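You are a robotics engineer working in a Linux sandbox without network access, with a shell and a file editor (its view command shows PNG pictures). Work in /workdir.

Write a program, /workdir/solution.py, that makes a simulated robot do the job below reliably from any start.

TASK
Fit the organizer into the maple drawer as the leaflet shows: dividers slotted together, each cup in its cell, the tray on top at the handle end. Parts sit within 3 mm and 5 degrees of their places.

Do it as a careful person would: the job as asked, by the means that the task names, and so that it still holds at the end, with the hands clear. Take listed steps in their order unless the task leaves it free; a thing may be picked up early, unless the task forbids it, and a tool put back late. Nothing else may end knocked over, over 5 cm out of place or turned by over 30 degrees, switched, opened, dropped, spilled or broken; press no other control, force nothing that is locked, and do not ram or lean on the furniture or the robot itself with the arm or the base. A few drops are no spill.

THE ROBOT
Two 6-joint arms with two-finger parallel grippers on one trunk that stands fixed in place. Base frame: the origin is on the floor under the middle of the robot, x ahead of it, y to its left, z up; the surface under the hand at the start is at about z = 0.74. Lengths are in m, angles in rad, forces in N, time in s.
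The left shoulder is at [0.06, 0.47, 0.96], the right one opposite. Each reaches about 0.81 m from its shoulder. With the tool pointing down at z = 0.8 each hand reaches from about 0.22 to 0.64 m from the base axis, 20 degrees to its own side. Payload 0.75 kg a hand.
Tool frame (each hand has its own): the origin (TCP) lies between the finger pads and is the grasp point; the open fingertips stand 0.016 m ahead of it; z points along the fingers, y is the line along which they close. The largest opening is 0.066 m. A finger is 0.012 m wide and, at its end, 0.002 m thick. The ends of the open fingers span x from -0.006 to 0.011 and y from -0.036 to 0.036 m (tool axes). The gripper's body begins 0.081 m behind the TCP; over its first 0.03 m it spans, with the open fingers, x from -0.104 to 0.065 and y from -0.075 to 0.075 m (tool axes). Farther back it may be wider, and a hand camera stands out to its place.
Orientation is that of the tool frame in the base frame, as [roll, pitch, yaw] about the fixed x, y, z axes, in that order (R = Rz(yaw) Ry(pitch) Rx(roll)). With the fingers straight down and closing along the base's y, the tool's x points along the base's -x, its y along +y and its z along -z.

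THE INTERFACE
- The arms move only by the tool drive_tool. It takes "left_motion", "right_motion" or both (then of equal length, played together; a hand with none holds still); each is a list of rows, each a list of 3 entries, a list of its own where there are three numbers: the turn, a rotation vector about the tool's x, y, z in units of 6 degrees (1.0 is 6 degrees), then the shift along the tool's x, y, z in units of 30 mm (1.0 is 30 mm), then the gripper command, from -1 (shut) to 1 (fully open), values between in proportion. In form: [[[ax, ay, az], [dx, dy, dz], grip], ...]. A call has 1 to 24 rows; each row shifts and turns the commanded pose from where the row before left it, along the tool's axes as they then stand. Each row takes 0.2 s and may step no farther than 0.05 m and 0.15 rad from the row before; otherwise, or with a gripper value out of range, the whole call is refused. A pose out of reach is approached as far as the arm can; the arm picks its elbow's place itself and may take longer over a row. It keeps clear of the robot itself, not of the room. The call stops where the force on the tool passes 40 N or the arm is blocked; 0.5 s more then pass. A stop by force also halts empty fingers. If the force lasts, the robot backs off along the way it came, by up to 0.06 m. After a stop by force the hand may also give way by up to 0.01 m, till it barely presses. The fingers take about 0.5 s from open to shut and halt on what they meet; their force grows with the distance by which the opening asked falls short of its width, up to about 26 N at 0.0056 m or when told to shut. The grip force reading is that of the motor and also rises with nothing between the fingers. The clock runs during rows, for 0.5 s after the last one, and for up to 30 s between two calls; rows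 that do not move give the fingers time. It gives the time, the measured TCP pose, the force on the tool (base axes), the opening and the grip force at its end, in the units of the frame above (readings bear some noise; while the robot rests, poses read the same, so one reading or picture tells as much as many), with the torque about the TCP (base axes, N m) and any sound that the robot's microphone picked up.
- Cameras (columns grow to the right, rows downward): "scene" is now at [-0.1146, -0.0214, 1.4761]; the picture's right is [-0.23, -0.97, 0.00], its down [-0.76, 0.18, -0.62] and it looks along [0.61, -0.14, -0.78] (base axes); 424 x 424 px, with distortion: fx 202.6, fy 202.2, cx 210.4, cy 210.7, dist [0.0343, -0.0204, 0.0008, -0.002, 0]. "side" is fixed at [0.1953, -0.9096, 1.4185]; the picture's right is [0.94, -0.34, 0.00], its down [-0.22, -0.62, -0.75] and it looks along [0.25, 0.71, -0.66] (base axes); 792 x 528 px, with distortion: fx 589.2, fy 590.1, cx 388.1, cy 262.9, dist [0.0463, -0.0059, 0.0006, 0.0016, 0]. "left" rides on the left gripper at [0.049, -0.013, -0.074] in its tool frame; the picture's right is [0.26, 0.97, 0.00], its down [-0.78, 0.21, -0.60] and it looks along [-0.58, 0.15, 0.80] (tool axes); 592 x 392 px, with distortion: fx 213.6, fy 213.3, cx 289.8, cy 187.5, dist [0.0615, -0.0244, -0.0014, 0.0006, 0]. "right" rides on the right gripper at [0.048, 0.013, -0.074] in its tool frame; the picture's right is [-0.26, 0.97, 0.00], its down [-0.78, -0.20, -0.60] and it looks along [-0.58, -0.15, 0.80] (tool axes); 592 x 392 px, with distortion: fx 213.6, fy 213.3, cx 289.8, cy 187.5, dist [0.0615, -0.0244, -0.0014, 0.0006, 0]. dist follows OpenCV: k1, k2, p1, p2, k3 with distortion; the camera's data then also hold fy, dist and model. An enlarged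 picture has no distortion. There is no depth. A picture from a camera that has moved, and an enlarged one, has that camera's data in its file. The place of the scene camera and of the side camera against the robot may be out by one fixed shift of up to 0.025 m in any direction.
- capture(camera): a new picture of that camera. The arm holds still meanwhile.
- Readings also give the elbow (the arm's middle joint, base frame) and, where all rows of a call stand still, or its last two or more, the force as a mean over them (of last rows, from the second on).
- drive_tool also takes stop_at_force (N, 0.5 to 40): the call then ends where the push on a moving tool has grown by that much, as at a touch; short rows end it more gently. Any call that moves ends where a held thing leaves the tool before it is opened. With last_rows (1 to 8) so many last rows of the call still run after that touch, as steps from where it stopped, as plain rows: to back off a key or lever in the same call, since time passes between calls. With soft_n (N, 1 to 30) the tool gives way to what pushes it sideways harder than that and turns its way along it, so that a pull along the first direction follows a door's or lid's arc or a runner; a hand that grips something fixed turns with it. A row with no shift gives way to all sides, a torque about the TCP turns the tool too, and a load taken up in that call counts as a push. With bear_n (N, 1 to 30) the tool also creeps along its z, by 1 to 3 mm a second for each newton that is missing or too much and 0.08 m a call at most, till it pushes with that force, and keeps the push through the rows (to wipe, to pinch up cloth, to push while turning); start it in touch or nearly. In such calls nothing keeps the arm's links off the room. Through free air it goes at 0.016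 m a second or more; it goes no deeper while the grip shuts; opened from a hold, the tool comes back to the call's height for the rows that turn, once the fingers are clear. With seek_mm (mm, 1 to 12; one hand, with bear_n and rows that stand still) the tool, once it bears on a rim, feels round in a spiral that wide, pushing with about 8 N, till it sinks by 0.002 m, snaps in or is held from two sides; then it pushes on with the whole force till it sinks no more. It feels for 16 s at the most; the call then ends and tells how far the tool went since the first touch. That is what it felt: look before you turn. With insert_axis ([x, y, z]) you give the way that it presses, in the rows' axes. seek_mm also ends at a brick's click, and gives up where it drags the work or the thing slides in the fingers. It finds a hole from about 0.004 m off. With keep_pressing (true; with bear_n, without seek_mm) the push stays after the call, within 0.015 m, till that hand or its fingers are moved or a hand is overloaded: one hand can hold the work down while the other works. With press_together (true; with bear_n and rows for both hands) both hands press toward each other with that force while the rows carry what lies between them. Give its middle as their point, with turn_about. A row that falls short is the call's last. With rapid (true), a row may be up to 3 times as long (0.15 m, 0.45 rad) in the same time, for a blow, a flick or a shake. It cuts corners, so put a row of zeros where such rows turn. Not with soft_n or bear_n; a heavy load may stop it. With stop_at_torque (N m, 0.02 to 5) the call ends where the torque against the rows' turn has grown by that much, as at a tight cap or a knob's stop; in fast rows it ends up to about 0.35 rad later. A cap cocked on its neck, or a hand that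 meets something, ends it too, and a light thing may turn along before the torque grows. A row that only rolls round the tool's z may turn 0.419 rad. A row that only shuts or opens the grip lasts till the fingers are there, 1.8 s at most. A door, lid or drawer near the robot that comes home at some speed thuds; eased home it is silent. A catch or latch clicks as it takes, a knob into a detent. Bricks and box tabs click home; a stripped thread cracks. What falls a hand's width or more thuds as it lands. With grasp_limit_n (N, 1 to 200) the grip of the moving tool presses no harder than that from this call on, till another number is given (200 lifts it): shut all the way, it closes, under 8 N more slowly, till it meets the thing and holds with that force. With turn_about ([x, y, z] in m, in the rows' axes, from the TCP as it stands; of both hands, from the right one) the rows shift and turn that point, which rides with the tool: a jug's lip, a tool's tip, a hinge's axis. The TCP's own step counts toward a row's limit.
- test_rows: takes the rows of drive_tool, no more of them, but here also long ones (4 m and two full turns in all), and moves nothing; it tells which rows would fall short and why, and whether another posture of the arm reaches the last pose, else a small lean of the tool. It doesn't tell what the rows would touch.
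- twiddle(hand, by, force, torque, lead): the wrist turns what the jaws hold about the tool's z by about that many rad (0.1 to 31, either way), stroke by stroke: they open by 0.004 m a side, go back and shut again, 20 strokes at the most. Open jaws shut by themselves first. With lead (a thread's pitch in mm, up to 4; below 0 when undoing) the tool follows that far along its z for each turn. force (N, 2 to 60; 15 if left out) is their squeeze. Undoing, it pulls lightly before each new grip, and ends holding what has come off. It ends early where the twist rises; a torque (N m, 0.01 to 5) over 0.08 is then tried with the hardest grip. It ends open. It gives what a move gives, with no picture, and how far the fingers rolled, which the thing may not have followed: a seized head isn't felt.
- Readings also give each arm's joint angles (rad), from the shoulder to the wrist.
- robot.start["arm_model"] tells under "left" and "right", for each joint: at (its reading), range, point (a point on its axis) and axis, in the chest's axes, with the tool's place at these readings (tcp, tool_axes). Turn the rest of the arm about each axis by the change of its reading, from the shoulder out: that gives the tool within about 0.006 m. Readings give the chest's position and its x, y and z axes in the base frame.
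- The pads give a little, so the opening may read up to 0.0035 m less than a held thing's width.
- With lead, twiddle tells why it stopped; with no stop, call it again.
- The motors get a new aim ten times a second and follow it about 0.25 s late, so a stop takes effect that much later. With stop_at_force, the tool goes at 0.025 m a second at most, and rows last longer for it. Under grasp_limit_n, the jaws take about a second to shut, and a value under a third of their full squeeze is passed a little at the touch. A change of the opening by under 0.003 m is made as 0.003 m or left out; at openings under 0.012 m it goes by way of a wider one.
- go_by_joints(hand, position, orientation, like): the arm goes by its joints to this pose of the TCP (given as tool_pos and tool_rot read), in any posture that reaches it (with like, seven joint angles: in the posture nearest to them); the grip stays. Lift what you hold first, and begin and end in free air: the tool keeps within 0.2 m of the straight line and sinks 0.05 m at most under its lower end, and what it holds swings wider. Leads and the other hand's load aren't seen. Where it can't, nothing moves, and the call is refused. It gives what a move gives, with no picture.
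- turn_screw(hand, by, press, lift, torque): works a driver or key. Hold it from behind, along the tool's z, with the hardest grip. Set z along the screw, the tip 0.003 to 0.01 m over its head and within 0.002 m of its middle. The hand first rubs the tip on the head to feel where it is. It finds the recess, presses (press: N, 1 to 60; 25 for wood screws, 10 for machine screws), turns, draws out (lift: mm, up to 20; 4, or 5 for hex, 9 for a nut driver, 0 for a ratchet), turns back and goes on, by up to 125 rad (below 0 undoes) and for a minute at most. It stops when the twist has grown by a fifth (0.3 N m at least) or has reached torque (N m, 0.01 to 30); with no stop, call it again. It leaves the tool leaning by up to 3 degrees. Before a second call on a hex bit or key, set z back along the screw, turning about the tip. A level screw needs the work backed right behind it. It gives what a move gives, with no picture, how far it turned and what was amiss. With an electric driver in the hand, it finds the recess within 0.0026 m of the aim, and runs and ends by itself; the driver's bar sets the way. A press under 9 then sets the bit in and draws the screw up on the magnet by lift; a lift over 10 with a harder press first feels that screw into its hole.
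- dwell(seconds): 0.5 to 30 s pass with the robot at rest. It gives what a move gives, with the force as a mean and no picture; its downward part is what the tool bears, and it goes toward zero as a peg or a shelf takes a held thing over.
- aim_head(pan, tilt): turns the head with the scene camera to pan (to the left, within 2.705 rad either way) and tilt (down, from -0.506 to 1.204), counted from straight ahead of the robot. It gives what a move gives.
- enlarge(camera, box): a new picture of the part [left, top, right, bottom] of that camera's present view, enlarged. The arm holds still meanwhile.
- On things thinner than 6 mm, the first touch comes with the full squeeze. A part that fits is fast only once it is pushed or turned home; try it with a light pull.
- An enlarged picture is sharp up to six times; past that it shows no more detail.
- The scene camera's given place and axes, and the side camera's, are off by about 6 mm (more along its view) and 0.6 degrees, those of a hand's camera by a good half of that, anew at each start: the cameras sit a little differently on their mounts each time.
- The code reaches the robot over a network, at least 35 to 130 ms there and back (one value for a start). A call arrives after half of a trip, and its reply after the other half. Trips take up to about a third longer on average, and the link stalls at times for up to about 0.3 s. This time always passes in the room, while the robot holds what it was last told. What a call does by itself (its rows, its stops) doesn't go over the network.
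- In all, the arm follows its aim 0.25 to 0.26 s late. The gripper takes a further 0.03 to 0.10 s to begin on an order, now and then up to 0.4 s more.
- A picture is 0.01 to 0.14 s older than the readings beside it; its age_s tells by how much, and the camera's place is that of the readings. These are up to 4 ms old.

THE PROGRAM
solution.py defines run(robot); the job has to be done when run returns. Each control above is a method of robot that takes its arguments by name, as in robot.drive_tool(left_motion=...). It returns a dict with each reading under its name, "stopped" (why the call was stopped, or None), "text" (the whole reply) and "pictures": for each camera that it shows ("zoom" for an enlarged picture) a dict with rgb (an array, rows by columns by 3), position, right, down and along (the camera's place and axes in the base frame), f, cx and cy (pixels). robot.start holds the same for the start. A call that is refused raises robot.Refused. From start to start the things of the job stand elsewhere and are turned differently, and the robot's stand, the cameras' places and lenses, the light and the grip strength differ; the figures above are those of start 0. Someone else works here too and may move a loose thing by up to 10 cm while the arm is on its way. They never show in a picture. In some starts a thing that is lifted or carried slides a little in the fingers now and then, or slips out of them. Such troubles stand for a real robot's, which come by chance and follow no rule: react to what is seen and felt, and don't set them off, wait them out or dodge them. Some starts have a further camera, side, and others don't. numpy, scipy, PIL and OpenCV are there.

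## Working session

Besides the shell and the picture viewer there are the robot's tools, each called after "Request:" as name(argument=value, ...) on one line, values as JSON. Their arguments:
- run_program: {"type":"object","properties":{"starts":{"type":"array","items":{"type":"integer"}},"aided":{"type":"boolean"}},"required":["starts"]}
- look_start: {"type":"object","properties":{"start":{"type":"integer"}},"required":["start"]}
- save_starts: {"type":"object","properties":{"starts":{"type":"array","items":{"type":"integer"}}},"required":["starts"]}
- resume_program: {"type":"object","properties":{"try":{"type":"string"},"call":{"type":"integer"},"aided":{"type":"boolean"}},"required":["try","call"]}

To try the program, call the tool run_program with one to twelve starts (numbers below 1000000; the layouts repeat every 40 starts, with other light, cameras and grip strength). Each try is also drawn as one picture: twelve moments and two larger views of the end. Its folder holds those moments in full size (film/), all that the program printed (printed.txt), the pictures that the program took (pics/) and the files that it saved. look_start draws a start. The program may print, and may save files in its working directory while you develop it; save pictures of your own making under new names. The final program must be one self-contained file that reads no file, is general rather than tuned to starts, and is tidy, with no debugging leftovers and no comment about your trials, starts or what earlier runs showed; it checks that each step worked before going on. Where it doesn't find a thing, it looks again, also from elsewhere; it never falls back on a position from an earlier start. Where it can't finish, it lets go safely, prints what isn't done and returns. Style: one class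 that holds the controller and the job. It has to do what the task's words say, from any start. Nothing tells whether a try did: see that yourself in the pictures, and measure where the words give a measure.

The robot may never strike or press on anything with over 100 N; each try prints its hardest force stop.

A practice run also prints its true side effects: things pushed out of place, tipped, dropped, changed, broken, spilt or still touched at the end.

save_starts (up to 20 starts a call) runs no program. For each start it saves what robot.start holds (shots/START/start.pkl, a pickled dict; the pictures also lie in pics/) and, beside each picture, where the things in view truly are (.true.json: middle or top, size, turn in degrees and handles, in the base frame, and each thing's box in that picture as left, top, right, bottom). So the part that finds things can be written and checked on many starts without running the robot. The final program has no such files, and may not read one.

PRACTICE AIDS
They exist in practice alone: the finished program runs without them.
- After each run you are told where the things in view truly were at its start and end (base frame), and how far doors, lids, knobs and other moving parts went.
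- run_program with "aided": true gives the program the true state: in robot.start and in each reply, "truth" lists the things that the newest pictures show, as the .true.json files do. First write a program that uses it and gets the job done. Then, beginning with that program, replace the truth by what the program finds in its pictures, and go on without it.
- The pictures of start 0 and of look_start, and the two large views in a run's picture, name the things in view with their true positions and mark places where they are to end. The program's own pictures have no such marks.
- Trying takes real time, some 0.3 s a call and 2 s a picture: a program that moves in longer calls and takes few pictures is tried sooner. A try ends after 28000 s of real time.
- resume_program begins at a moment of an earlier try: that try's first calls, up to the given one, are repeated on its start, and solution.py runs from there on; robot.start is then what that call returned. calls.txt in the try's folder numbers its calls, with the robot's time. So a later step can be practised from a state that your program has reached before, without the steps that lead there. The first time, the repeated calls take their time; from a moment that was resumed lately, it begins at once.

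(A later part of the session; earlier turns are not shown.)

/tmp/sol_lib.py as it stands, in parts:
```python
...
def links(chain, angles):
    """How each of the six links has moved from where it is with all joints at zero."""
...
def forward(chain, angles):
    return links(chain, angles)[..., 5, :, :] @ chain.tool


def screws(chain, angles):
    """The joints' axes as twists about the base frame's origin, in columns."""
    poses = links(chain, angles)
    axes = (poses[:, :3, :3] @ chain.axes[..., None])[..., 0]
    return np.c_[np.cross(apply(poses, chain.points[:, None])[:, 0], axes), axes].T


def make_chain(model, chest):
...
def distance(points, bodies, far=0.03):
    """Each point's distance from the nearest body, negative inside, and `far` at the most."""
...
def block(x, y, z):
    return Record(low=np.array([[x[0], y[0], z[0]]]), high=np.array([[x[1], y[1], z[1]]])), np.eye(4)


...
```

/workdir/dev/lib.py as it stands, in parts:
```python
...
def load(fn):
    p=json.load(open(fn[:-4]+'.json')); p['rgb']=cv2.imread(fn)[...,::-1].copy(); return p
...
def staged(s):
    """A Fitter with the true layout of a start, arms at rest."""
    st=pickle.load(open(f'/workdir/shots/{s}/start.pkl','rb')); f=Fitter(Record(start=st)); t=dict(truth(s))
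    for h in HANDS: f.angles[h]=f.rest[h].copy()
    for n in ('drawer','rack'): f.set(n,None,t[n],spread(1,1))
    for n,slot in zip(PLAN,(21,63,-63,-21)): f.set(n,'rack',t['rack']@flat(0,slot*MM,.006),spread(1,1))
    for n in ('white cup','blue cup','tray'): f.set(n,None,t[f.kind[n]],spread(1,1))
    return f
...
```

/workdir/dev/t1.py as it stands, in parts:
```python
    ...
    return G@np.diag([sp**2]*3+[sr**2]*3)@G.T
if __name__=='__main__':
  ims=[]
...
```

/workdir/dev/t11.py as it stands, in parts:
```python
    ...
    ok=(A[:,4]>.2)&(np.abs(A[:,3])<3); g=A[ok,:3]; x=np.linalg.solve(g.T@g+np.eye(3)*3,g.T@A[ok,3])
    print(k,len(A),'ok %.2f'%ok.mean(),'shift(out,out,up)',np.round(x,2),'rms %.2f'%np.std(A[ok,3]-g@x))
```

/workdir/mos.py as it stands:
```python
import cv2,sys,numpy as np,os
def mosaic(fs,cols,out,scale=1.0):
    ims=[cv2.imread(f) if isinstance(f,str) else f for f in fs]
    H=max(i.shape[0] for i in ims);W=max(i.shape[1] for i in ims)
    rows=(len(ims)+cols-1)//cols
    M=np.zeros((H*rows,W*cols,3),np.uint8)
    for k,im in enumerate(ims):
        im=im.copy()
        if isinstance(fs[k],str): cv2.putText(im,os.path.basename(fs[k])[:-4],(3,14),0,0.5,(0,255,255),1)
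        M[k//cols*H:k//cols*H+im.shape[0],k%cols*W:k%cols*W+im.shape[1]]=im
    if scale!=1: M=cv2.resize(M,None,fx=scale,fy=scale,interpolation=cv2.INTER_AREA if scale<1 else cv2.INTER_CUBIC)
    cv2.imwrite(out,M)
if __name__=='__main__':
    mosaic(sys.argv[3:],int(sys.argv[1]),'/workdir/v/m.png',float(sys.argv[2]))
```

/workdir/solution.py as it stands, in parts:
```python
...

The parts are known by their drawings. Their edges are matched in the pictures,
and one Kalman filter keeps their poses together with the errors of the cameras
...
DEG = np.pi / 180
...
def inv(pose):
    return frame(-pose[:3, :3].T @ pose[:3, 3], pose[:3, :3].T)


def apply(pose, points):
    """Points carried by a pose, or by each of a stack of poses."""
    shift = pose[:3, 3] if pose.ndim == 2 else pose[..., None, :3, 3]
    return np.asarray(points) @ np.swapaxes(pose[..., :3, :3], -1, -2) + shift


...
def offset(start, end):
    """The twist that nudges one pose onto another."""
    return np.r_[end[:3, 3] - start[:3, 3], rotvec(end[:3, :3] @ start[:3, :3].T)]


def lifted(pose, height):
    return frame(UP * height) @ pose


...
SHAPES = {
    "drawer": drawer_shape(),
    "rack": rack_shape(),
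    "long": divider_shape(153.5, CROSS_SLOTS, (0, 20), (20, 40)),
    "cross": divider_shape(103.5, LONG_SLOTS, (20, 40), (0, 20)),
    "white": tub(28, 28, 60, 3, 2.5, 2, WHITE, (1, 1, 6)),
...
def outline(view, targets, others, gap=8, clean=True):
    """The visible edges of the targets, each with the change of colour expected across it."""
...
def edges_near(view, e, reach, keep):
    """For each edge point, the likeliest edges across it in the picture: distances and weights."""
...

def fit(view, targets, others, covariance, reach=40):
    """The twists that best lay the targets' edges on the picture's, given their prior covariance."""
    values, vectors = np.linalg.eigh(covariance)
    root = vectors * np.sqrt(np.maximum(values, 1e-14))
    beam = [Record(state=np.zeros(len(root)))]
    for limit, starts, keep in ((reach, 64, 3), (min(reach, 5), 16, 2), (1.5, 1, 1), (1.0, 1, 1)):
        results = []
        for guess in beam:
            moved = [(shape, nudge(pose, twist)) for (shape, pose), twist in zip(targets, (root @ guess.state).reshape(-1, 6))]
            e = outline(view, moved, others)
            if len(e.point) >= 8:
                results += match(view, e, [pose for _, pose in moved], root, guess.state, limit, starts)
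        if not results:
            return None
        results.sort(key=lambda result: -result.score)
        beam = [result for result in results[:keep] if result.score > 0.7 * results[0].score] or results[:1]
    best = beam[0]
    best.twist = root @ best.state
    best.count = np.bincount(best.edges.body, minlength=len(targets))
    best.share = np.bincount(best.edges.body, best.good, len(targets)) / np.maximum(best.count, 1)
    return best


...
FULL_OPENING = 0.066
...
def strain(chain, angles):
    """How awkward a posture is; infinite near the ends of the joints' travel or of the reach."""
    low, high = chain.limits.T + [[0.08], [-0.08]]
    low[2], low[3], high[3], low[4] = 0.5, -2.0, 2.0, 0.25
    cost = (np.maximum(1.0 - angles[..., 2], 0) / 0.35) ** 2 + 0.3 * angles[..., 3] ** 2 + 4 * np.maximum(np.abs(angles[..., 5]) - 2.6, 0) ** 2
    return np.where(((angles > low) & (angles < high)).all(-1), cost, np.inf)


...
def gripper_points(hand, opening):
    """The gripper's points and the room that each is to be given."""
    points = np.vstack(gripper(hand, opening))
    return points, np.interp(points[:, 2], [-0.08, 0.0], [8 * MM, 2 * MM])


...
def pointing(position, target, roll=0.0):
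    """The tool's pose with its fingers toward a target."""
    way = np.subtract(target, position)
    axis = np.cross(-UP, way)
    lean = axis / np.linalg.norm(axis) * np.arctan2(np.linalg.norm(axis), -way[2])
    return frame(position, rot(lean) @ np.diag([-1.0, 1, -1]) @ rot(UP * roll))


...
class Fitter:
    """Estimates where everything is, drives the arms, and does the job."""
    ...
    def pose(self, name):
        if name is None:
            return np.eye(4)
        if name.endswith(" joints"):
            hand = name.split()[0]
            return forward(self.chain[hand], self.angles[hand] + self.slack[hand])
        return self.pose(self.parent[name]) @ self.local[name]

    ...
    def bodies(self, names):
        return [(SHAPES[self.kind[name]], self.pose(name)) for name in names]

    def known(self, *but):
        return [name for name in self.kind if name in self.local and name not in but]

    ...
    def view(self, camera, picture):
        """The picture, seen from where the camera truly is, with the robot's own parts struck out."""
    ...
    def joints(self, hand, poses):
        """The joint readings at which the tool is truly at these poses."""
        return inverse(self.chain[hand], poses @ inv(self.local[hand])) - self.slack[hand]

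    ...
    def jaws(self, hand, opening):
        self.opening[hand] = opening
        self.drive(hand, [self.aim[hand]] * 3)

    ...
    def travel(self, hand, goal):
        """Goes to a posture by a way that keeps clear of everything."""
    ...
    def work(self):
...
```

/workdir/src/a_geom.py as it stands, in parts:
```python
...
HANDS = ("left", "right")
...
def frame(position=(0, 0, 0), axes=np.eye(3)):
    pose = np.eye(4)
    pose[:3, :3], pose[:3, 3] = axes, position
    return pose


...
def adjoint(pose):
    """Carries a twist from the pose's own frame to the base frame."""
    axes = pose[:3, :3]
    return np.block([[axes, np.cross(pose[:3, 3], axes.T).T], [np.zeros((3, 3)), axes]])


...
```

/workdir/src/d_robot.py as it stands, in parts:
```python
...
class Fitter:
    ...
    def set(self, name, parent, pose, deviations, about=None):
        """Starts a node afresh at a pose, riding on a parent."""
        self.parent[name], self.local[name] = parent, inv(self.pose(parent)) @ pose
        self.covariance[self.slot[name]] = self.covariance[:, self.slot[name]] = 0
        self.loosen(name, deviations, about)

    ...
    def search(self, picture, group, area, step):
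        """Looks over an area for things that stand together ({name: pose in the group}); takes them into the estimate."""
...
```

View /workdir/v/m.png

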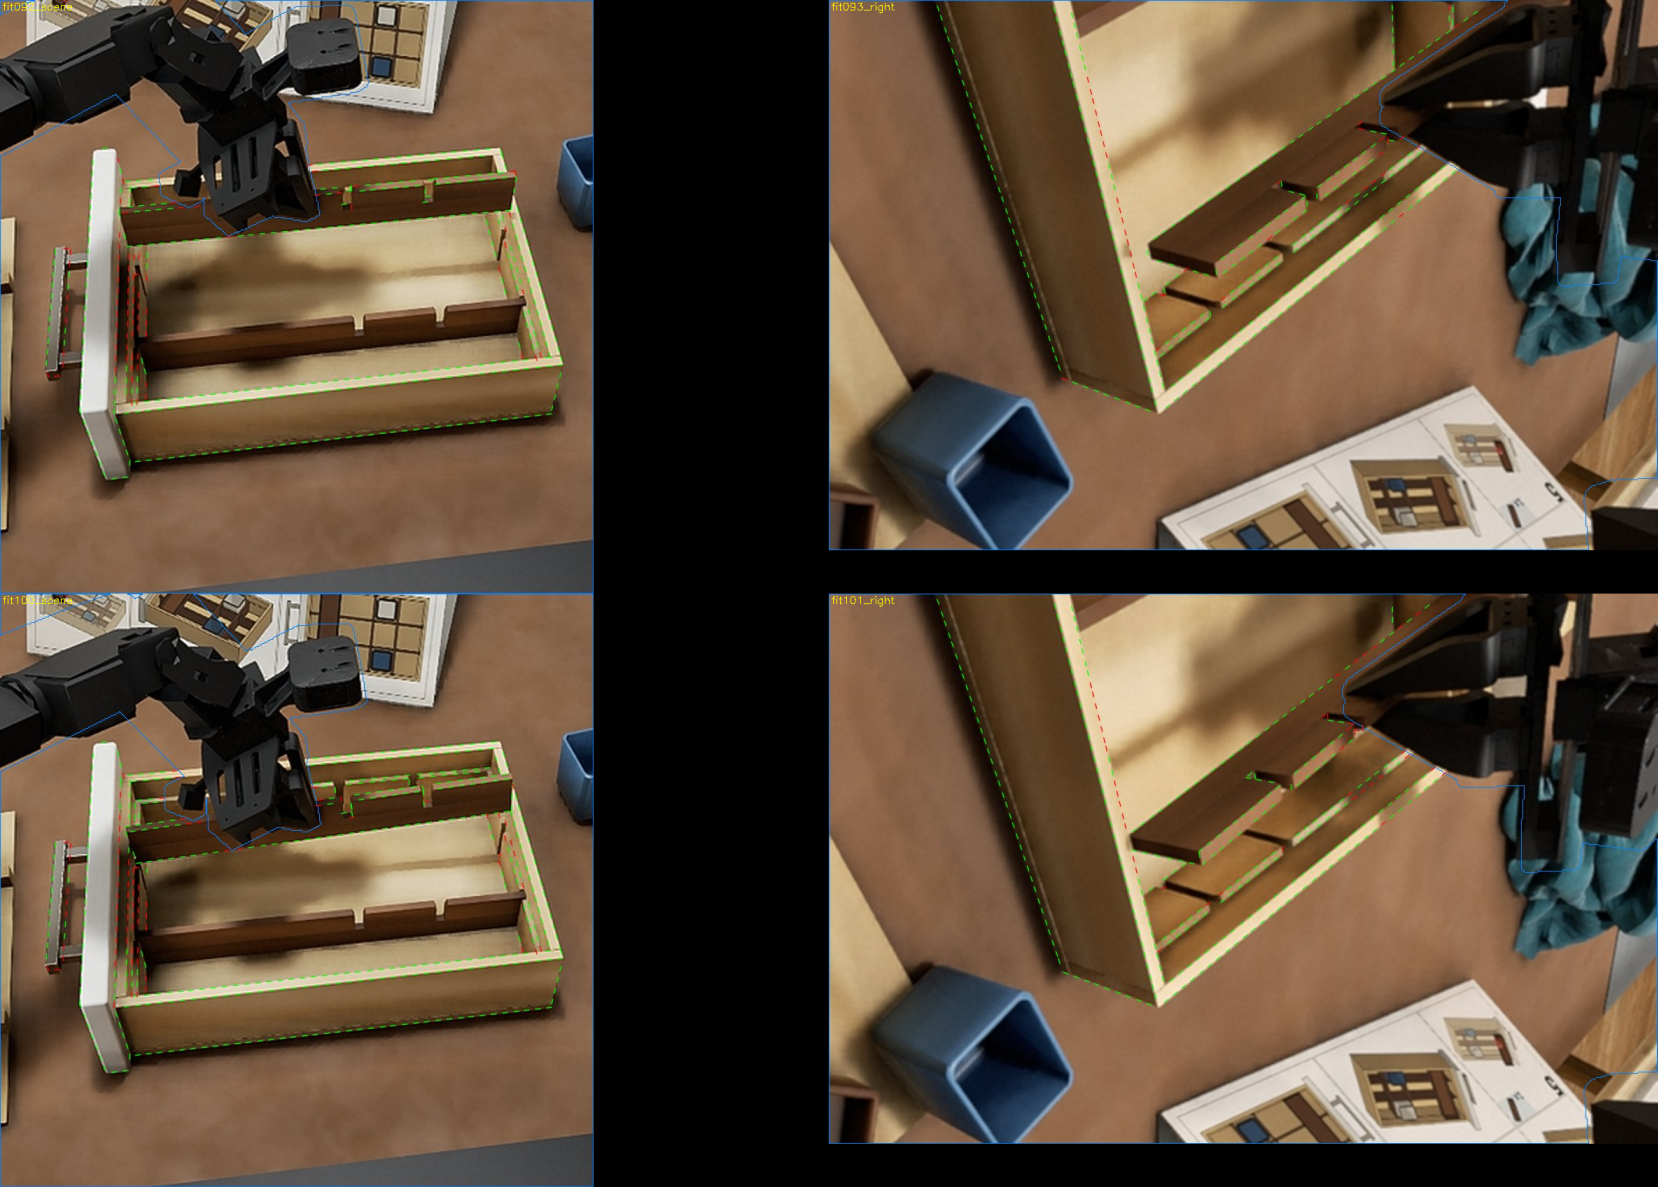

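```bash
cd /workdir/dev && cat > t17.py <<'E'
from lib import *
L=pickle.load(open('/workdir/runs/011_start4/log.pkl','rb')); st=L['start']
ch={h:make_chain(st['arm_model'][h],np.array(st['chest position'])) for h in HANDS}
np.set_printoptions(precision=1)
for hand in HANDS:
  print(hand)
  for h,pre,goal,post,aim,n,call in L['moves']:
    if h!=hand or (h=='left' and call>93): continue
    T=forward(ch[h],post); c=ch[h]
    F=L['log'][call-1][2]; f=np.r_[F[h+'_contact_force'],F[h+'_torque']]
    J=adjoint(frame(-T[:3,3]))@screws(c,post)
    r=np.linalg.norm(T[:2,3]-c.points[1,:2])
    print(call,'n',n,'r%.2f'%r,'mv',np.clip((post-pre)*1e3,-99,99).round().astype(int),'post-aim',(post-aim)*1e3,'tau',np.round(J.T@f,2)*10)
E
python t17.py
```

```text
left
1 n 17 r0.32 mv [-99 -99  99  99 -99 -99] post-aim [ 16.5  18.9   2.7 -12.2  -9.3   8.4] tau [ -3.7  -0.6 -17.6   5.   -8.8   0.3]
13 n 17 r0.39 mv [ 99  99 -73 -99 -99 -99] post-aim [-0.4 12.3 14.2 -2.9 -2.2  1.6] tau [ 3.8  2.4 19.8 -2.5 11.3  1.3]
16 n 24 r0.53 mv [-92  99 -99 -59  99  99] post-aim [ 8.3 13.8 18.1 -6.2 -6.8 -4.5] tau [17.5 15.2 29.9 -4.  25.7 -0.8]
18 n 21 r0.55 mv [ 99 -99  99 -99 -99  99] post-aim [-5.7 47.2 -8.3  4.7  2.1 -5.8] tau [  0.2  -2.  -29.4  -3.  -25.1  -0.8]
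21 n 23 r0.31 mv [-99 -99  99  99 -99 -99] post-aim [ 18.9  15.1   7.6 -15.2 -14.2   8.3] tau [ -5.5   0.9 -14.8   3.6  -8.5   0.6]
38 n 23 r0.35 mv [ 99  99  98 -99 -99 -99] post-aim [ 1.8 12.6 -0.5 -6.6  1.1 21.2] tau [ -4.7 -12.2 -10.7  -0.8  -1.    1.1]
40 n 3 r0.36 mv [-14  87  -2 -42 -99  26] post-aim [11.2 10.8 12.7 -3.9 -0.9  4.1] tau [ 0.4 -2.1 14.7  1.1  8.9  0.3]
42 n 3 r0.37 mv [-10  99 -18 -62 -71  56] post-aim [ 9.6 13.7  8.4  2.7  5.4 -2. ] tau [-4.1  0.9 18.4  0.  10.3 -0.1]
44 n 10 r0.37 mv [  0 -99 -90  99  99 -99] post-aim [ 6.  27.  17.5 -3.1 -3.1  6.7] tau [ 3.6 20.8 18.5  2.4  2.9  0.4]
47 n 48 r0.60 mv [ 99  99 -99  99  99  99] post-aim [-1.1 23.7  2.6 -5.3  3.7 -0.1] tau [ 3.9 20.8 40.1 -3.2 29.9 -0.7]
51 n 4 r0.60 mv [  4  45  56  -3 -95 -15] post-aim [ -2.2  28.1 -24.3  -6.1  15.2   9.3] tau [ -3.1 -11.5  -6.6   0.4  -0.6   0.4]
52 n 1 r0.60 mv [ 1 -2 13  3 -9  6] post-aim [ -2.5  59.  -24.5  -7.   15.5   0.5] tau [ -9.9   0.2 -28.2  -1.7 -26.8  -0.6]
53 n 1 r0.60 mv [ 0 -8 10  5 -9 -7] post-aim [ -3.2  57.7 -19.7   0.1   9.5  10.3] tau [ -9.7   7.1 -14.9  -0.8 -17.9   0.9]
56 n 2 r0.60 mv [  0  17  34   3 -54 -16] post-aim [ -2.8  23.  -13.2   0.8   8.7   5.1] tau [ -7.1 -16.7 -11.5  -0.6  -2.8   0.6]
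57 n 1 r0.60 mv [ 4  5 -2 -9  1 13] post-aim [-0.6 23.8  1.9 -2.8  5.   0.6] tau [ 5.1 17.  37.3 -1.3 26.7 -0.3]
58 n 1 r0.60 mv [ -2   5 -11   4   3  -9] post-aim [ 7.7 27.9 -6.7 -7.6 10.1  9.4] tau [ 0.6 -4.7 -3.1  1.2  0.5  0.4]
59 n 1 r0.60 mv [ -1  -4  19   8 -10   4] post-aim [ 6.8 50.4 -6.5 -0.3  3.8 -1.8] tau [ -5.4  -1.5 -33.9  -0.4 -30.   -1. ]
60 n 1 r0.60 mv [  0   0 -10 -10   8  -2] post-aim [ 5.2 26.5  3.9 -0.9  3.4 11.8] tau [ 3.4  8.3 27.2  0.1 21.2  1. ]
63 n 1 r0.60 mv [ 0  0 -1  1 -2  4] post-aim [  3.7  52.3 -14.   -4.4   9.5  -1.9] tau [ -6.7  -2.  -23.7  -1.4 -20.3  -0.8]
64 n 9 r0.60 mv [ -1  66  33  14 -99 -28] post-aim [ 3.6 19.7 -9.3 -1.9  6.8  5.7] tau [ -2.5 -18.  -11.3   0.4  -2.1   0.5]
68 n 6 r0.59 mv [-17 -99  66 -10  75  -1] post-aim [  8.2  51.5 -12.6  -4.8   4.3   9.6] tau [ -0.5  -3.  -30.8   3.2 -25.9   0.9]
70 n 26 r0.31 mv [-99 -99  99  99  99 -99] post-aim [ 19.8  16.8   2.7 -11.8 -12.8   9.6] tau [ -3.9  -0.8 -22.4   7.4 -12.5   0.4]
76 n 28 r0.33 mv [ 99  99  99 -99 -99  99] post-aim [ 0.6  8.4 -3.3  0.8  5.3  7.6] tau [ -1.  -11.6 -13.6  -1.6   0.3   0.1]
78 n 3 r0.34 mv [-20  99 -37 -99 -42  99] post-aim [14.9 10.6 10.2 -3.8  2.  13.2] tau [-1.8 -4.2 13.9  1.7  4.1  0.2]
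80 n 3 r0.36 mv [-33  99 -46 -99 -13  99] post-aim [12.  10.9  9.1 -8.4  0.5 12.7] tau [ 0.5 -5.6 11.5  0.8  1.5 -0.4]
82 n 10 r0.35 mv [  0 -99 -76  99  99 -99] post-aim [  8.1  19.6  17.  -12.6   2.5  26.3] tau [-1.7 21.3 20.8  1.7  4.1 -0.2]
84 n 30 r0.65 mv [ 99  99 -99  99  99 -99] post-aim [-3.5 24.1 -3.  -8.2 10.5 15.7] tau [17.5 19.1 37.9 -1.4 32.1  0.5]
88 n 4 r0.65 mv [ 12  33  76  11 -99 -33] post-aim [-2.7 19.4 -6.1 -6.4  5.1  9.9] tau [ -5.6 -14.8 -12.    0.9  -4.8   0.5]
89 n 1 r0.65 mv [ 1  1 -5  0 12  9] post-aim [-2.4 48.9  5.3 -1.3  8.   0.2] tau [-2.8 35.3 20.9 -5.   3.6 -0.5]
90 n 1 r0.65 mv [  0  -6   6  -4 -13   1] post-aim [ 0.7 46.5 -1.6 -5.7  2.6 13. ] tau [-11.6   1.9 -29.5   2.4 -30.4   1.1]
91 n 1 r0.65 mv [ 0 -1 -7  1 10 -1] post-aim [  2.6  37.3   6.8 -10.5   3.4  16.5] tau [ 4.7 22.9 22.5 -3.2 11.5  0.1]
right
3 n 27 r0.28 mv [-99 -99  99  99  91 -99] post-aim [  9.7  13.6   4.8 -10.6  -7.5   6.8] tau [ -6.2   2.7 -15.9   5.2 -11.5   1.1]
24 n 24 r0.31 mv [ 99  22  99 -72 -99  99] post-aim [ -1.2   8.7   4.9  -2.7  -9.  -13.6] tau [ -2.4  -6.9 -13.    2.7  -2.6  -1.1]
27 n 20 r0.48 mv [ 99  99 -99 -99  99 -99] post-aim [-3.7 11.7 18.9 -2.2 -6.   7.1] tau [ 6.8  3.6 27.  -4.5 21.8  0.8]
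29 n 12 r0.54 mv [ 99  99 -99 -99 -78  99] post-aim [-2.  14.  15.1 -0.1  0.7 -3.5] tau [-0.4 11.2 24.6 -1.6 19.5 -1. ]
32 n 30 r0.45 mv [ 99 -99  99 -99 -99 -99] post-aim [-8.1 31.2  0.1  6.4 -0.5  5. ] tau [  2.1  -4.7 -27.3  -1.5 -15.    1. ]
35 n 30 r0.28 mv [-99 -99  99  99  99  99] post-aim [ 11.6  12.9   3.5 -13.5  -7.9   4.3] tau [ -7.6   1.3 -18.8   5.6 -11.8   0.2]
143 n 30 r0.55 mv [ 99  99 -99 -99 -99  99] post-aim [-2.3 15.7 12.7  2.8  6.2 -8.2] tau [-5.1 13.3 35.  -0.3 22.  -0.8]
145 n 2 r0.56 mv [  1  49  -4 -10 -66  27] post-aim [ 7.9 12.6 14.5 -3.1 -0.   3. ] tau [-0.6 -1.3 13.3 -0.  11.  -0.8]
147 n 3 r0.57 mv [ -7  67 -18   7 -40 -11] post-aim [ 4.8 16.5 11.  -1.   8.5  9.1] tau [ 7.6  4.6 28.9  3.7 20.1  0.6]
148 n 1 r0.57 mv [  3  -6  12  -8 -18   7] post-aim [-2.4 38.4  7.   0.  -4.8  0.3] tau [ -2.9   4.5 -19.2  -1.7 -15.2  -0.6]
154 n 18 r0.51 mv [-99  99 -99  99  99 -99] post-aim [ 6.4 17.3 11.7 -4.9  1.7  6.9] tau [ 1.7  7.2 32.3 -0.1 25.1  1.2]
158 n 4 r0.51 mv [ -1  41  84   5 -99 -14] post-aim [ 4.1 17.4  2.4 -2.1 -3.3  8.7] tau [  7.2 -16.2 -15.4   3.1  -5.1   1. ]
161 n 1 r0.51 mv [ 1  0  0 -7  5  0] post-aim [-3.1 36.8 19.7  0.6 -7.3 -6.8] tau [-4.5 -2.7 -7.5 -1.9 -5.8 -1.1]
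162 n 1 r0.51 mv [  0   0 -11   7   8   1] post-aim [-1.1 39.  11.1  1.4 -0.3 -7. ] tau [ 2.9  5.5  8.1 -0.3  4.8 -1.2]
163 n 1 r0.51 mv [  0   0   1 -13  -9   3] post-aim [-1.6 38.8 -5.5 -2.7 -1.2 -3. ] tau [  3.3 -12.2 -28.2   1.2 -18.9  -1.1]
164 n 1 r0.51 mv [ 0 -1  2  8 17 -2] post-aim [-1.8 34.4 -6.6 -4.3  9.3  8.5] tau [ -2.8  -4.3 -11.   -0.9  -7.3   1. ]
165 n 1 r0.51 mv [  0  -1   4  -1 -20   0] post-aim [-1.2 26.1 -4.7  0.2  2.  -0.2] tau [  0.  -13.1 -19.4   0.9 -10.   -0.5]
166 n 1 r0.51 mv [ 0  0  2 -1  5 -1] post-aim [-1.5 16.5  7.7 -2.4 -1.1 -4.7] tau [-5.1  1.  17.  -1.9 13.8 -0.5]
167 n 2 r0.51 mv [  0  28  26   4 -61  -6] post-aim [-0.9 11.8  0.8 -3.2 -2.2  5.9] tau [ -0.6 -12.2  -9.3  -0.1  -2.    1.1]
170 n 1 r0.51 mv [ 0  9 -9 -2 13  1] post-aim [-5.6 18.5  8.5  1.1 -0.7 -8.1] tau [-0.1 14.5 33.4 -0.7 21.1 -0.7]
171 n 1 r0.51 mv [ 1  1 -2 -2  2  1] post-aim [ -5.8  46.9 -10.3  -4.1   8.4  -4.5] tau [ -8.7 -12.7 -27.1  -3.2 -18.1  -0.9]
172 n 1 r0.51 mv [ 0 -4  6  1 -8  2] post-aim [-4.1 46.2 -7.8 -6.2  3.9  3.7] tau [ -5.7 -18.2 -39.5  -2.6 -24.8  -0.8]
173 n 9 r0.51 mv [  0  70  31   3 -99 -10] post-aim [-2.8 13.2 -2.2 -6.6  3.5 13.1] tau [ -6.5 -10.   -1.2  -1.6   4.5   0.1]
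177 n 6 r0.52 mv [-11 -62 -91  -6  99   8] post-aim [ 4.7 45.9  8.1  0.5  1.7 -5.2] tau [ 0.7 24.4 13.   0.2 -1.1 -0.6]
179 n 26 r0.28 mv [-99 -99  99  99  99 -99] post-aim [ 12.8  14.2   4.6 -11.  -11.5   9.4] tau [ -7.5   3.3 -16.4   4.8 -12.1   1. ]
```

```bash
cd /workdir/dev && cat > replay.py <<'E'
import pickle,cv2,os,sys,numpy as np
class Done(BaseException): pass
class Replay:
    class Refused(Exception): pass
    def __init__(s,d,upto=10**9):
        s.d=d; L=pickle.load(open(d+'/log.pkl','rb')); s.log=L['log']; s.n=0; s.upto=upto; s.start=s.fill(L['start'],0)
    def fill(s,r,n):
        r=dict(r); r['pictures']={c:dict(p,rgb=cv2.imread(f'{s.d}/pics/{n:03d}_{c}.png')[...,::-1].copy()) for c,p in r.get('pictures',{}).items()}; return r
    def __getattr__(s,name):
        def call(**k):
            if s.n>=min(len(s.log),s.upto): raise Done()
            nm,kk,r=s.log[s.n]; s.n+=1
            if nm!=name: print('diverged at',s.n,nm,name); raise Done()
            return s.fill(r,s.n)
        return call
def module(d):
    d=os.path.abspath(d); os.makedirs('/tmp/rp',exist_ok=True); os.chdir('/tmp/rp')
    G={'__name__':'sol'}; exec(compile(open(d+'/solution.py').read(),d+'/solution.py','exec'),G); return G
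def snapshots(d):
    """Replays a try; saves the estimate before and after every measurement."""
    import copy
    d=os.path.abspath(d); G=module(d); R=Replay(d); F=G['Fitter']; old=F.measure; out=[]
    keys=('angles','width','covariance','parent','local','slack','mount','opening')
    def measure(self,camera,picture,names,*a,**k):
        pre={x:copy.deepcopy(getattr(self,x)) for x in keys}; r=old(self,camera,picture,names,*a,**k)
        out.append(dict(call=R.n,camera=camera,names=list(names),pre=pre,post={x:copy.deepcopy(getattr(self,x)) for x in keys},shares=r,pic={a:b for a,b in picture.items() if a!='rgb'},wide=picture['rgb'].shape[1]>800)); return r
    F.measure=measure
    try: F(G['_Rec'](R)).work()
    except (Done,Exception) as e: print('ended',repr(e))
    pickle.dump(out,open(d+'/snap.pkl','wb')); return out
if __name__=='__main__':
    for d in [os.path.abspath(x) for x in sys.argv[1:]]: print(len(snapshots(d)))
E
time python replay.py ../runs/011_start4
cat >> lib.py <<'E'
def snaps(d,which='post'):
    """Yields (snapshot, Fitter in that state, picture)."""
    d='/workdir/runs/'+d; L=pickle.load(open(d+'/log.pkl','rb')); st=L['start']
    for c,p in st['pictures'].items(): p['rgb']=cv2.imread(f'{d}/pics/000_{c}.png')
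    f=Fitter(Record(start=st))
    for s in pickle.load(open(d+'/snap.pkl','rb')):
        if s['wide']: continue
        for k,v in s[which].items(): setattr(f,k,v)
        fn=glob.glob(f"{d}/pics/{s['call']:03d}_*.png")[0]
        yield s,f,dict(s['pic'],rgb=cv2.imread(fn)[...,::-1].copy())
E
cat > t18.py <<'E'
from lib import *
from collections import defaultdict
kind=sys.argv[1]; acc=defaultdict(list); sh=SHAPES[kind]
for d in sys.argv[2:]:
  for s,f,pic in snaps(d):
    for n in s['names']:
        if f.kind[n]!=kind or s['shares'].get(n,0)<.5: continue
        v=f.view(s['camera'],pic); T=f.pose(n)
        e=outline(v,f.bodies([n]),f.bodies(f.known(n)),gap=5)
        if len(e.point)<5: continue
        dist,w=edges_near(v,e,5,2); w=w*np.exp(-.5*(dist*e.depth[:,None]/v.f/.002)**2); k=w.argmax(1); dist=dist[np.arange(len(k)),k]; w=w.max(1)
        pull=np.c_[e.normal*v.f,-(e.normal*(e.pixel-v.centre)).sum(1)]/e.depth[:,None]@v.pose[:3,:3].T@T[:3,:3]
        for i in np.unique(e.edge):
            m=(e.edge==i); g=m&(w>.15)
            if m.sum()>=4: acc[i].append((g.sum()/m.sum(),*(pull[g].mean(0)*1e-3 if g.sum()>2 else np.zeros(3)),np.median(dist[g]) if g.sum()>2 else 0))
for i,a in sorted(acc.items()):
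    a=np.array(a); 
    if len(a)<8: continue
    P=sh.points[sh.edge==i]*1e3; A=a[:,1:4]; b=a[:,4]; nrm=np.linalg.norm(A,axis=1)+1e-9; ok=nrm>1e-6; A=A[ok]/nrm[ok,None]; b=b[ok]/nrm[ok]
    C=np.linalg.inv(A.T@A+.05*np.eye(3)); x=C@A.T@b
    print(i,np.round(P[0]).astype(int),np.round(P[-1]).astype(int),'n',len(a),'seen %.2f'%a[:,0].mean(),'off',np.round(x,1),'sd',np.round(.3*np.sqrt(np.diag(C)),1),'rms %.2f'%np.sqrt(np.mean((b-A@x)**2)) if len(b) else '')
E
python t18.py drawer 011_start4
```

```text
ended TypeError("'NoneType' object is not subscriptable")
0[ WARN:0@1.672] global loadsave.cpp:275 findDecoder imread_('/workdir/runs/011_start4/pics/005_scene.png'): can't open/read file: check file path/integrity

real	0m2.027s
user	0m2.142s
sys	0m0.068s
```

```bash
cd /workdir/runs/011_start4; ls pics | head -20; head -12 calls.txt; ls pics | wc -l; du -sh .
```

```text
000_left.json
000_left.png
000_right.json
000_right.png
000_scene.json
000_scene.png
000_side.json
000_side.png
007_scene.json
007_scene.png
008_zoom.json
008_zoom.png
009_zoom.json
009_zoom.png
010_zoom.json
010_zoom.png
011_zoom.json
011_zoom.png
013_zoom.json
013_zoom.png
1 5.4 s drive_tool
2 10.8 s drive_tool
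3 12.4 s drive_tool
4 13.6 s aim_head
5 13.7 s capture
6 13.8 s enlarge
7 13.8 s enlarge
8 13.9 s enlarge
9 34.0 s enlarge
10 36.0 s enlarge
11 39.4 s enlarge
12 39.7 s enlarge
160
38M	.
```

```bash
cd /workdir/dev && python - <<'E'
s=open('replay.py').read()
s=s.replace("s.start=s.fill(L['start'],0)","s.files=picfiles(d,s.log); s.start=s.fill(L['start'],0)")
s=s.replace("cv2.imread(f'{s.d}/pics/{n:03d}_{c}.png')","cv2.imread(s.files[n] if n else f'{s.d}/pics/000_{c}.png')")
s=s.replace("class Done(","""def picfiles(d,log):
    import glob
    fs=sorted((f for f in glob.glob(d+'/pics/*.png') if not os.path.basename(f).startswith('000')),key=lambda f:int(os.path.basename(f).split('_')[0]))
    return dict(zip([i+1 for i,l in enumerate(log) if l[2].get('pictures')],fs))
class Done(""")
s=s.replace("out.append(dict(call=R.n,","out.append(dict(call=R.n,file=R.files.get(R.n),")
open('replay.py','w').write(s)
s=open('lib.py').read()
s=s.replace("""fn=glob.glob(f"{d}/pics/{s['call']:03d}_*.png")[0]""","fn=s['file']")
open('lib.py','w').write(s)
E
time python replay.py ../runs/011_start4; python t18.py drawer 011_start4
```

```text
diverged at 12 enlarge drive_tool
ended Done()
5
real	0m26.395s
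user	0m46.398s
sys	0m0.870s
```

```bash
cd /workdir/dev && python - <<'E'
s=open('replay.py').read()
s=s.replace("            nm,kk,r=s.log[s.n]; s.n+=1\n","            while name=='drive_tool' and s.log[s.n][0]!=name and s.n<13: s.n+=1\n            nm,kk,r=s.log[s.n]; s.n+=1\n")
open('replay.py','w').write(s)
E
time python replay.py ../runs/011_start4; python t18.py drawer 011_start4
```

```text
diverged at 14 capture drive_tool
ended Done()
5
real	0m23.776s
user	0m41.539s
sys	0m0.763s
```

```bash
cd /workdir && cat src/[a-y]_*.py > solution.py && cat >> solution.py <<'E'

import pickle
def run(robot):
    f=Fitter(robot); out=[]; rng=np.random.default_rng(1)
    def rows(h,poses):
        a=f.aim[h]; R=[]
        for p in poses:
            s=offset(np.eye(4),inv(a)@p); R.append([(s[3:]/(6*DEG)).tolist(),(s[:3]/.03).tolist(),2*f.opening[h]/FULL_OPENING-1]); a=p
        return R
    def test(h,q,T=None):
        q0=f.angles[h]; P=list(forward(f.chain[h],q0+(q-q0)*np.linspace(0,1,7)[1:,None]))
        if T is not None: P+=T
        r=robot.test_rows(**{h+'_motion':rows(h,P)}); return r['text']
    for h in HANDS: f.travel(h,f.rest[h])
    f.jaws('left',.026); f.jaws('right',.026)
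    n=0
    while n<130:
        h='left'; p=np.array([rng.uniform(.2,.36),rng.uniform(-.05,.45),.77]); a=rng.uniform(-1.3,1.3); l=rng.uniform(0,.9)
        T=pointing(p,p+[np.sin(l)*np.cos(a),np.sin(l)*np.sin(a),-np.cos(l)],rng.uniform(-3,3))
        P=[lifted(T,z) for z in np.linspace(.15,0,11)]; q=f.joints(h,np.array(P))
        if not np.isfinite(strain(f.chain[h],q)).all(): continue
        if apply(T,gripper_points(h,.026)[0])[:,0].min()>.25: continue
        n+=1; out.append(('body',h,P,test(h,q[0],P[1:])))
    print(out[0][3],'|',out[1][3],'|',out[2][3])
    for lean,roll in ((.45,np.pi/2),(.45,-np.pi/2)):
        L=pointing((.42,.0,.95),(.42,-np.tan(lean),-.05),roll)
        f.travel('left',f.joints('left',L)); n=0
        while n<40:
            p=np.array([.42+rng.uniform(-.02,.02),-.02,.95]); l=rng.uniform(-.2,.5)
            T=pointing(p,p+[rng.uniform(-.2,.2),np.sin(l),-np.cos(l)],rng.choice([-1,1,1,-1,0])*np.pi/2)
            P=[frame((0,-y,0))@T for y in np.linspace(.16,0,17)]; q=f.joints('right',np.array(P))
            if not np.isfinite(strain(f.chain['right'],q)).all(): continue
            n+=1; out.append(('arm',f.pose('left'),P,test('right',q[0],P[1:])))
    print(out[-1][3])
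    pickle.dump(out,open('probe.pkl','wb'))
E
python -m py_compile solution.py
```

```text
(no output)
```

Request:
run_program(starts=[4], aided=true)

```text
start 4: the program ran to its end; ended at 44 s after 218 calls; force stops 0; side effects: none; picture: runs/012_start4/film.png
truly, at the start (base frame, m): maple drawer case middle [0.432, -0.019, 0.79], turned -90.0 degrees; long divider middle [0.414, 0.359, 0.766], turned 4.0 degrees; cross divider middle [0.42, 0.275, 0.766], turned 4.0 degrees; long divider middle [0.417, 0.317, 0.766], turned 4.0 degrees; cross divider middle [0.422, 0.233, 0.766], turned 4.0 degrees; blue organizer cup middle [0.529, -0.296, 0.776], turned 99.0 degrees; white organizer cup middle [0.319, -0.347, 0.776], turned 20.0 degrees; sliding top tray middle [0.477, -0.437, 0.757], turned 140.0 degrees; divider board middle [0.418, 0.296, 0.75], turned -86.0 degrees; cup board middle [0.414, -0.384, 0.743], turned -86.0 degrees
truly, at the end (base frame, m): maple drawer case middle [0.432, -0.019, 0.79], turned -90.0 degrees; long divider middle [0.414, 0.359, 0.766], turned 4.0 degrees; cross divider middle [0.42, 0.275, 0.766], turned 4.0 degrees; long divider middle [0.417, 0.317, 0.766], turned 4.0 degrees; cross divider middle [0.422, 0.233, 0.766], turned 4.0 degrees; blue organizer cup middle [0.529, -0.296, 0.776], turned 99.0 degrees; white organizer cup middle [0.319, -0.347, 0.776], turned 20.0 degrees; sliding top tray middle [0.477, -0.437, 0.757], turned 140.0 degrees; divider board middle [0.418, 0.296, 0.75], turned -86.0 degrees; cup board middle [0.414, -0.384, 0.743], turned -86.0 degrees; drawer leaflet middle [0.818, -0.001, 0.873], turned -108.0 degrees
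left hand would fall short: row 14, 15, 16 (row 14: the arm would meet the robot's body; short by 0.017 m and 0.0 rad; no clear posture reaches the last pose from here; it does with the tool turned by [-0.227, -0.105, -0.052] rad about the base axes) | every row is in reach | left hand would fall short: row 11, 12, 13, 14, 15, 16 (row 11: the arm would meet the robot's body; short by 0.009 m and 0.0 rad; no clear posture reaches the last pose from here)
every row is in reach
```

```bash
cd /workdir/dev && cat > t19.py <<'E'
from lib import *
import re
out=pickle.load(open('/workdir/runs/012_start4/probe.pkl','rb')); f=staged(4)
def first(t):
    m=re.search(r'\(row (\d+): ([^;]*);',t); return (int(m[1]),m[2]) if m else (None,None)
data=[]
for k,a,P,t in out:
    row,why=first(t)
    if k=='body':
        if row is not None and (row<7 or 'body' not in why): continue
        pts=gripper_points('left',.026)[0]
        data.append((apply(P[-1 if row is None else row-7],pts),None if row is None else apply(P[row-6],pts)))
print(len(data),sum(d[1] is not None for d in data))
res=[]
for X in np.arange(.17,.27,.005):
  for Z in np.arange(.76,.92,.005):
    b=[block((-1,X),(-2,2),(0,Z))]
    ok=np.array([distance(d[0],b,.1).min() for d in data]); bad=np.array([distance(d[1],b,.1).min() for d in data if d[1] is not None])
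    for m in (0,.01,.02,.03): res.append(((ok<m).sum()+(bad>m).sum(),(bad>m).sum(),round(X,3),round(Z,3),m))
print(sorted(res)[:10]); print(sorted(res,key=lambda r:(r[1],r[0]))[:6])
g=[]
for k,a,P,t in out:
    if k!='arm': continue
    row,why=first(t); tree=cKDTree(apply(a,gripper_points('left',.026)[0])); pts=gripper_points('right',.026)[0]
    gap=lambda T:tree.query(apply(T,pts))[0].min()*1e3
    g.append(f'ok{gap(P[-1]):.0f}' if row is None else (f'{gap(P[row-7]):.0f}>{gap(P[row-6]):.0f}' if row>6 else 'early'))
print(' '.join(g)); print(set(first(o[3])[1] for o in out))
E
python t19.py
```

```text
129 62
[(np.int64(17), np.int64(9), np.float64(0.17), np.float64(0.825), 0.01), (np.int64(20), np.int64(8), np.float64(0.18), np.float64(0.835), 0), (np.int64(20), np.int64(12), np.float64(0.175), np.float64(0.835), 0), (np.int64(23), np.int64(22), np.float64(0.17), np.float64(0.835), 0), (np.int64(25), np.int64(17), np.float64(0.175), np.float64(0.82), 0.01), (np.int64(26), np.int64(20), np.float64(0.18), np.float64(0.83), 0), (np.int64(26), np.int64(23), np.float64(0.17), np.float64(0.82), 0.01), (np.int64(27), np.int64(8), np.float64(0.175), np.float64(0.825), 0.01), (np.int64(27), np.int64(26), np.float64(0.175), np.float64(0.83), 0), (np.int64(28), np.int64(16), np.float64(0.17), np.float64(0.81), 0.02)]
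[(np.int64(75), np.int64(0), np.float64(0.175), np.float64(0.9), 0), (np.int64(75), np.int64(0), np.float64(0.175), np.float64(0.905), 0), (np.int64(76), np.int64(0), np.float64(0.175), np.float64(0.91), 0), (np.int64(77), np.int64(0), np.float64(0.175), np.float64(0.915), 0), (np.int64(77), np.int64(0), np.float64(0.175), np.float64(0.92), 0), (np.int64(79), np.int64(0), np.float64(0.17), np.float64(0.89), 0.01)]
ok1 4>2 1>1 2>2 3>1 23>14 6>4 1>2 9>7 5>6 12>7 17>8 4>2 3>2 2>2 13>6 ok4 1>3 9>3 2>1 3>3 1>2 10>4 6>6 3>3 6>5 5>8 3>2 10>5 11>6 5>3 4>2 10>4 1>1 15>6 2>1 6>4 8>3 2>1 2>2 5>4 ok1 ok0 5>3 ok0 ok1 6>4 ok2 13>3 ok0 2>2 ok1 10>2 ok0 2>2 ok1 ok1 1>0 11>4 7>2 ok1 ok2 ok1 ok0 ok1 ok1 ok1 ok1 ok1 2>2 ok1 ok1 ok1 ok1 ok2 ok6 ok2 ok0 ok1 ok1
{None, "the arm would meet the robot's body", 'the arm would meet the other arm'}
```

```bash
cd /workdir/dev && cat > t20.py <<'E'
from lib import *
from scipy.optimize import least_squares
np.set_printoptions(precision=2)
D=[];sets=[]
for d in sys.argv[1:]:
  L=pickle.load(open(f'/workdir/runs/{d}/log.pkl','rb')); st=L['start']
  ch={h:make_chain(st['arm_model'][h],np.array(st['chest position'])) for h in HANDS}
  for hand in HANDS:
    sets.append((d,hand))
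    for h,pre,goal,post,aim,n,call in L['moves']:
        if h!=hand or n<2 or (d=='011_start4' and h=='left' and call>93): continue
        c=ch[h]; lk=links(c,post); S=screws(c,post); T=forward(c,post)
        P=[apply(lk[2],c.points[2]),apply(lk[4],c.points[4]),apply(T,np.array([-.02,0,-.12]))]
        arm=np.array([-(S[2]+np.cross(S[3:].T,p)[:,2]) for p in P]); arm[0,2:]=0
        mv=post-pre; Jinv=np.linalg.inv(S)
        D.append((len(sets)-1,arm,np.sign(mv)*(np.abs(mv)>.008),Jinv,post-aim,n))
def model(p,d):
    s,arm,sg,Ji,y,n=d
    tau=p[0]*arm[0]+p[1]*arm[1]+arm[2]
    return tau*p[2:8]-sg*(p[8:14]+p[14:20]*np.abs(tau))+Ji@adjoint(frame((.4,0,1)))@p[20+6*s:26+6*s]
def res(p): return np.r_[np.concatenate([(model(p,d)-d[4])*np.abs(d[2]) for d in D])*1e3,p[20:]*100,p[2:8],p[14:20]*10]
r=least_squares(res,np.r_[.5,.5,np.zeros(18+6*len(sets))],loss='soft_l1',f_scale=3); p=r.x
print('masses',p[:2],'\nsag',p[2:8]*1e3,'\nw0',p[8:14]*1e3,'\nw1',p[14:20]*1e3); print(p[20:].reshape(-1,6)*1e3)
R=np.array([np.where(d[2]!=0,model(p,d)-d[4],np.nan) for d in D])*1e3; print(len(R),np.nanstd(R,0),np.nanmedian(np.abs(R),0)*1.48)
print('tau',np.percentile([p[0]*d[1][0]+p[1]*d[1][1]+d[1][2] for d in D],[5,50,95],axis=0))
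E
python t20.py 011_start4; python - <<'E'
import json,glob
for f in glob.glob('/workdir/shots/4/pics/*scene.true.json'):
    J=json.load(open(f)); print([k for k in J]); 
    for t in J['things']: print({k:v for k,v in t.items() if k!='box'})
E
```

```text
masses [1.76 4.87] 
sag [ 0.    6.59  5.13 89.81 79.37 86.89] 
w0 [5.54 1.19 7.71 1.7  1.78 6.35] 
w1 [  -0.      3.74   -0.43   25.45  -71.58 -246.34]
[[ 0.25 -2.13 -2.73  1.51  2.28  0.74]
 [ 0.68  0.6  -2.95 -3.39  1.91 -1.36]]
36 [1.58 2.49 3.27 3.77 3.19 4.42] [1.59 2.35 2.61 2.85 2.82 3.74]
tau [[-0.    1.18  0.95 -0.07 -0.01 -0.  ]
 [-0.    3.09  1.73 -0.    0.01 -0.  ]
 [ 0.    3.8   1.8   0.02  0.03  0.01]]
['time_s', 'things']
{'name': 'maple drawer case', 'centre': [0.432, -0.019, 0.79], 'size': [0.379, 0.25, 0.1], 'yaw': -90.0, 'tilt': 0, 'foot_top_z': [0.74, 0.84]}
{'name': 'long divider', 'centre': [0.414, 0.359, 0.766], 'size': [0.307, 0.006, 0.04], 'yaw': 4.0, 'tilt': 0, 'foot_top_z': [0.746, 0.786]}
{'name': 'cross divider', 'centre': [0.42, 0.275, 0.766], 'size': [0.207, 0.006, 0.04], 'yaw': 4.0, 'tilt': 0, 'foot_top_z': [0.746, 0.786]}
{'name': 'long divider', 'centre': [0.417, 0.317, 0.766], 'size': [0.307, 0.006, 0.04], 'yaw': 4.0, 'tilt': 0, 'foot_top_z': [0.746, 0.786]}
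{'name': 'cross divider', 'centre': [0.422, 0.233, 0.766], 'size': [0.207, 0.006, 0.04], 'yaw': 4.0, 'tilt': 0, 'foot_top_z': [0.746, 0.786]}
{'name': 'blue organizer cup', 'centre': [0.529, -0.296, 0.776], 'size': [0.056, 0.056, 0.06], 'yaw': 99.0, 'tilt': 0, 'foot_top_z': [0.746, 0.806]}
{'name': 'white organizer cup', 'centre': [0.319, -0.347, 0.776], 'size': [0.056, 0.056, 0.06], 'yaw': 20.0, 'tilt': 0, 'foot_top_z': [0.746, 0.806]}
{'name': 'sliding top tray', 'centre': [0.477, -0.437, 0.757], 'size': [0.056, 0.206, 0.022], 'yaw': 140.0, 'tilt': 0, 'foot_top_z': [0.746, 0.768]}
{'name': 'divider board', 'centre': [0.418, 0.296, 0.75], 'size': [0.17, 0.3, 0.02], 'yaw': -86.0, 'tilt': 0, 'foot_top_z': [0.74, 0.76]}
{'name': 'cup board', 'centre': [0.414, -0.384, 0.743], 'size': [0.17, 0.3, 0.006], 'yaw': -86.0, 'tilt': 0, 'foot_top_z': [0.74, 0.746]}
```

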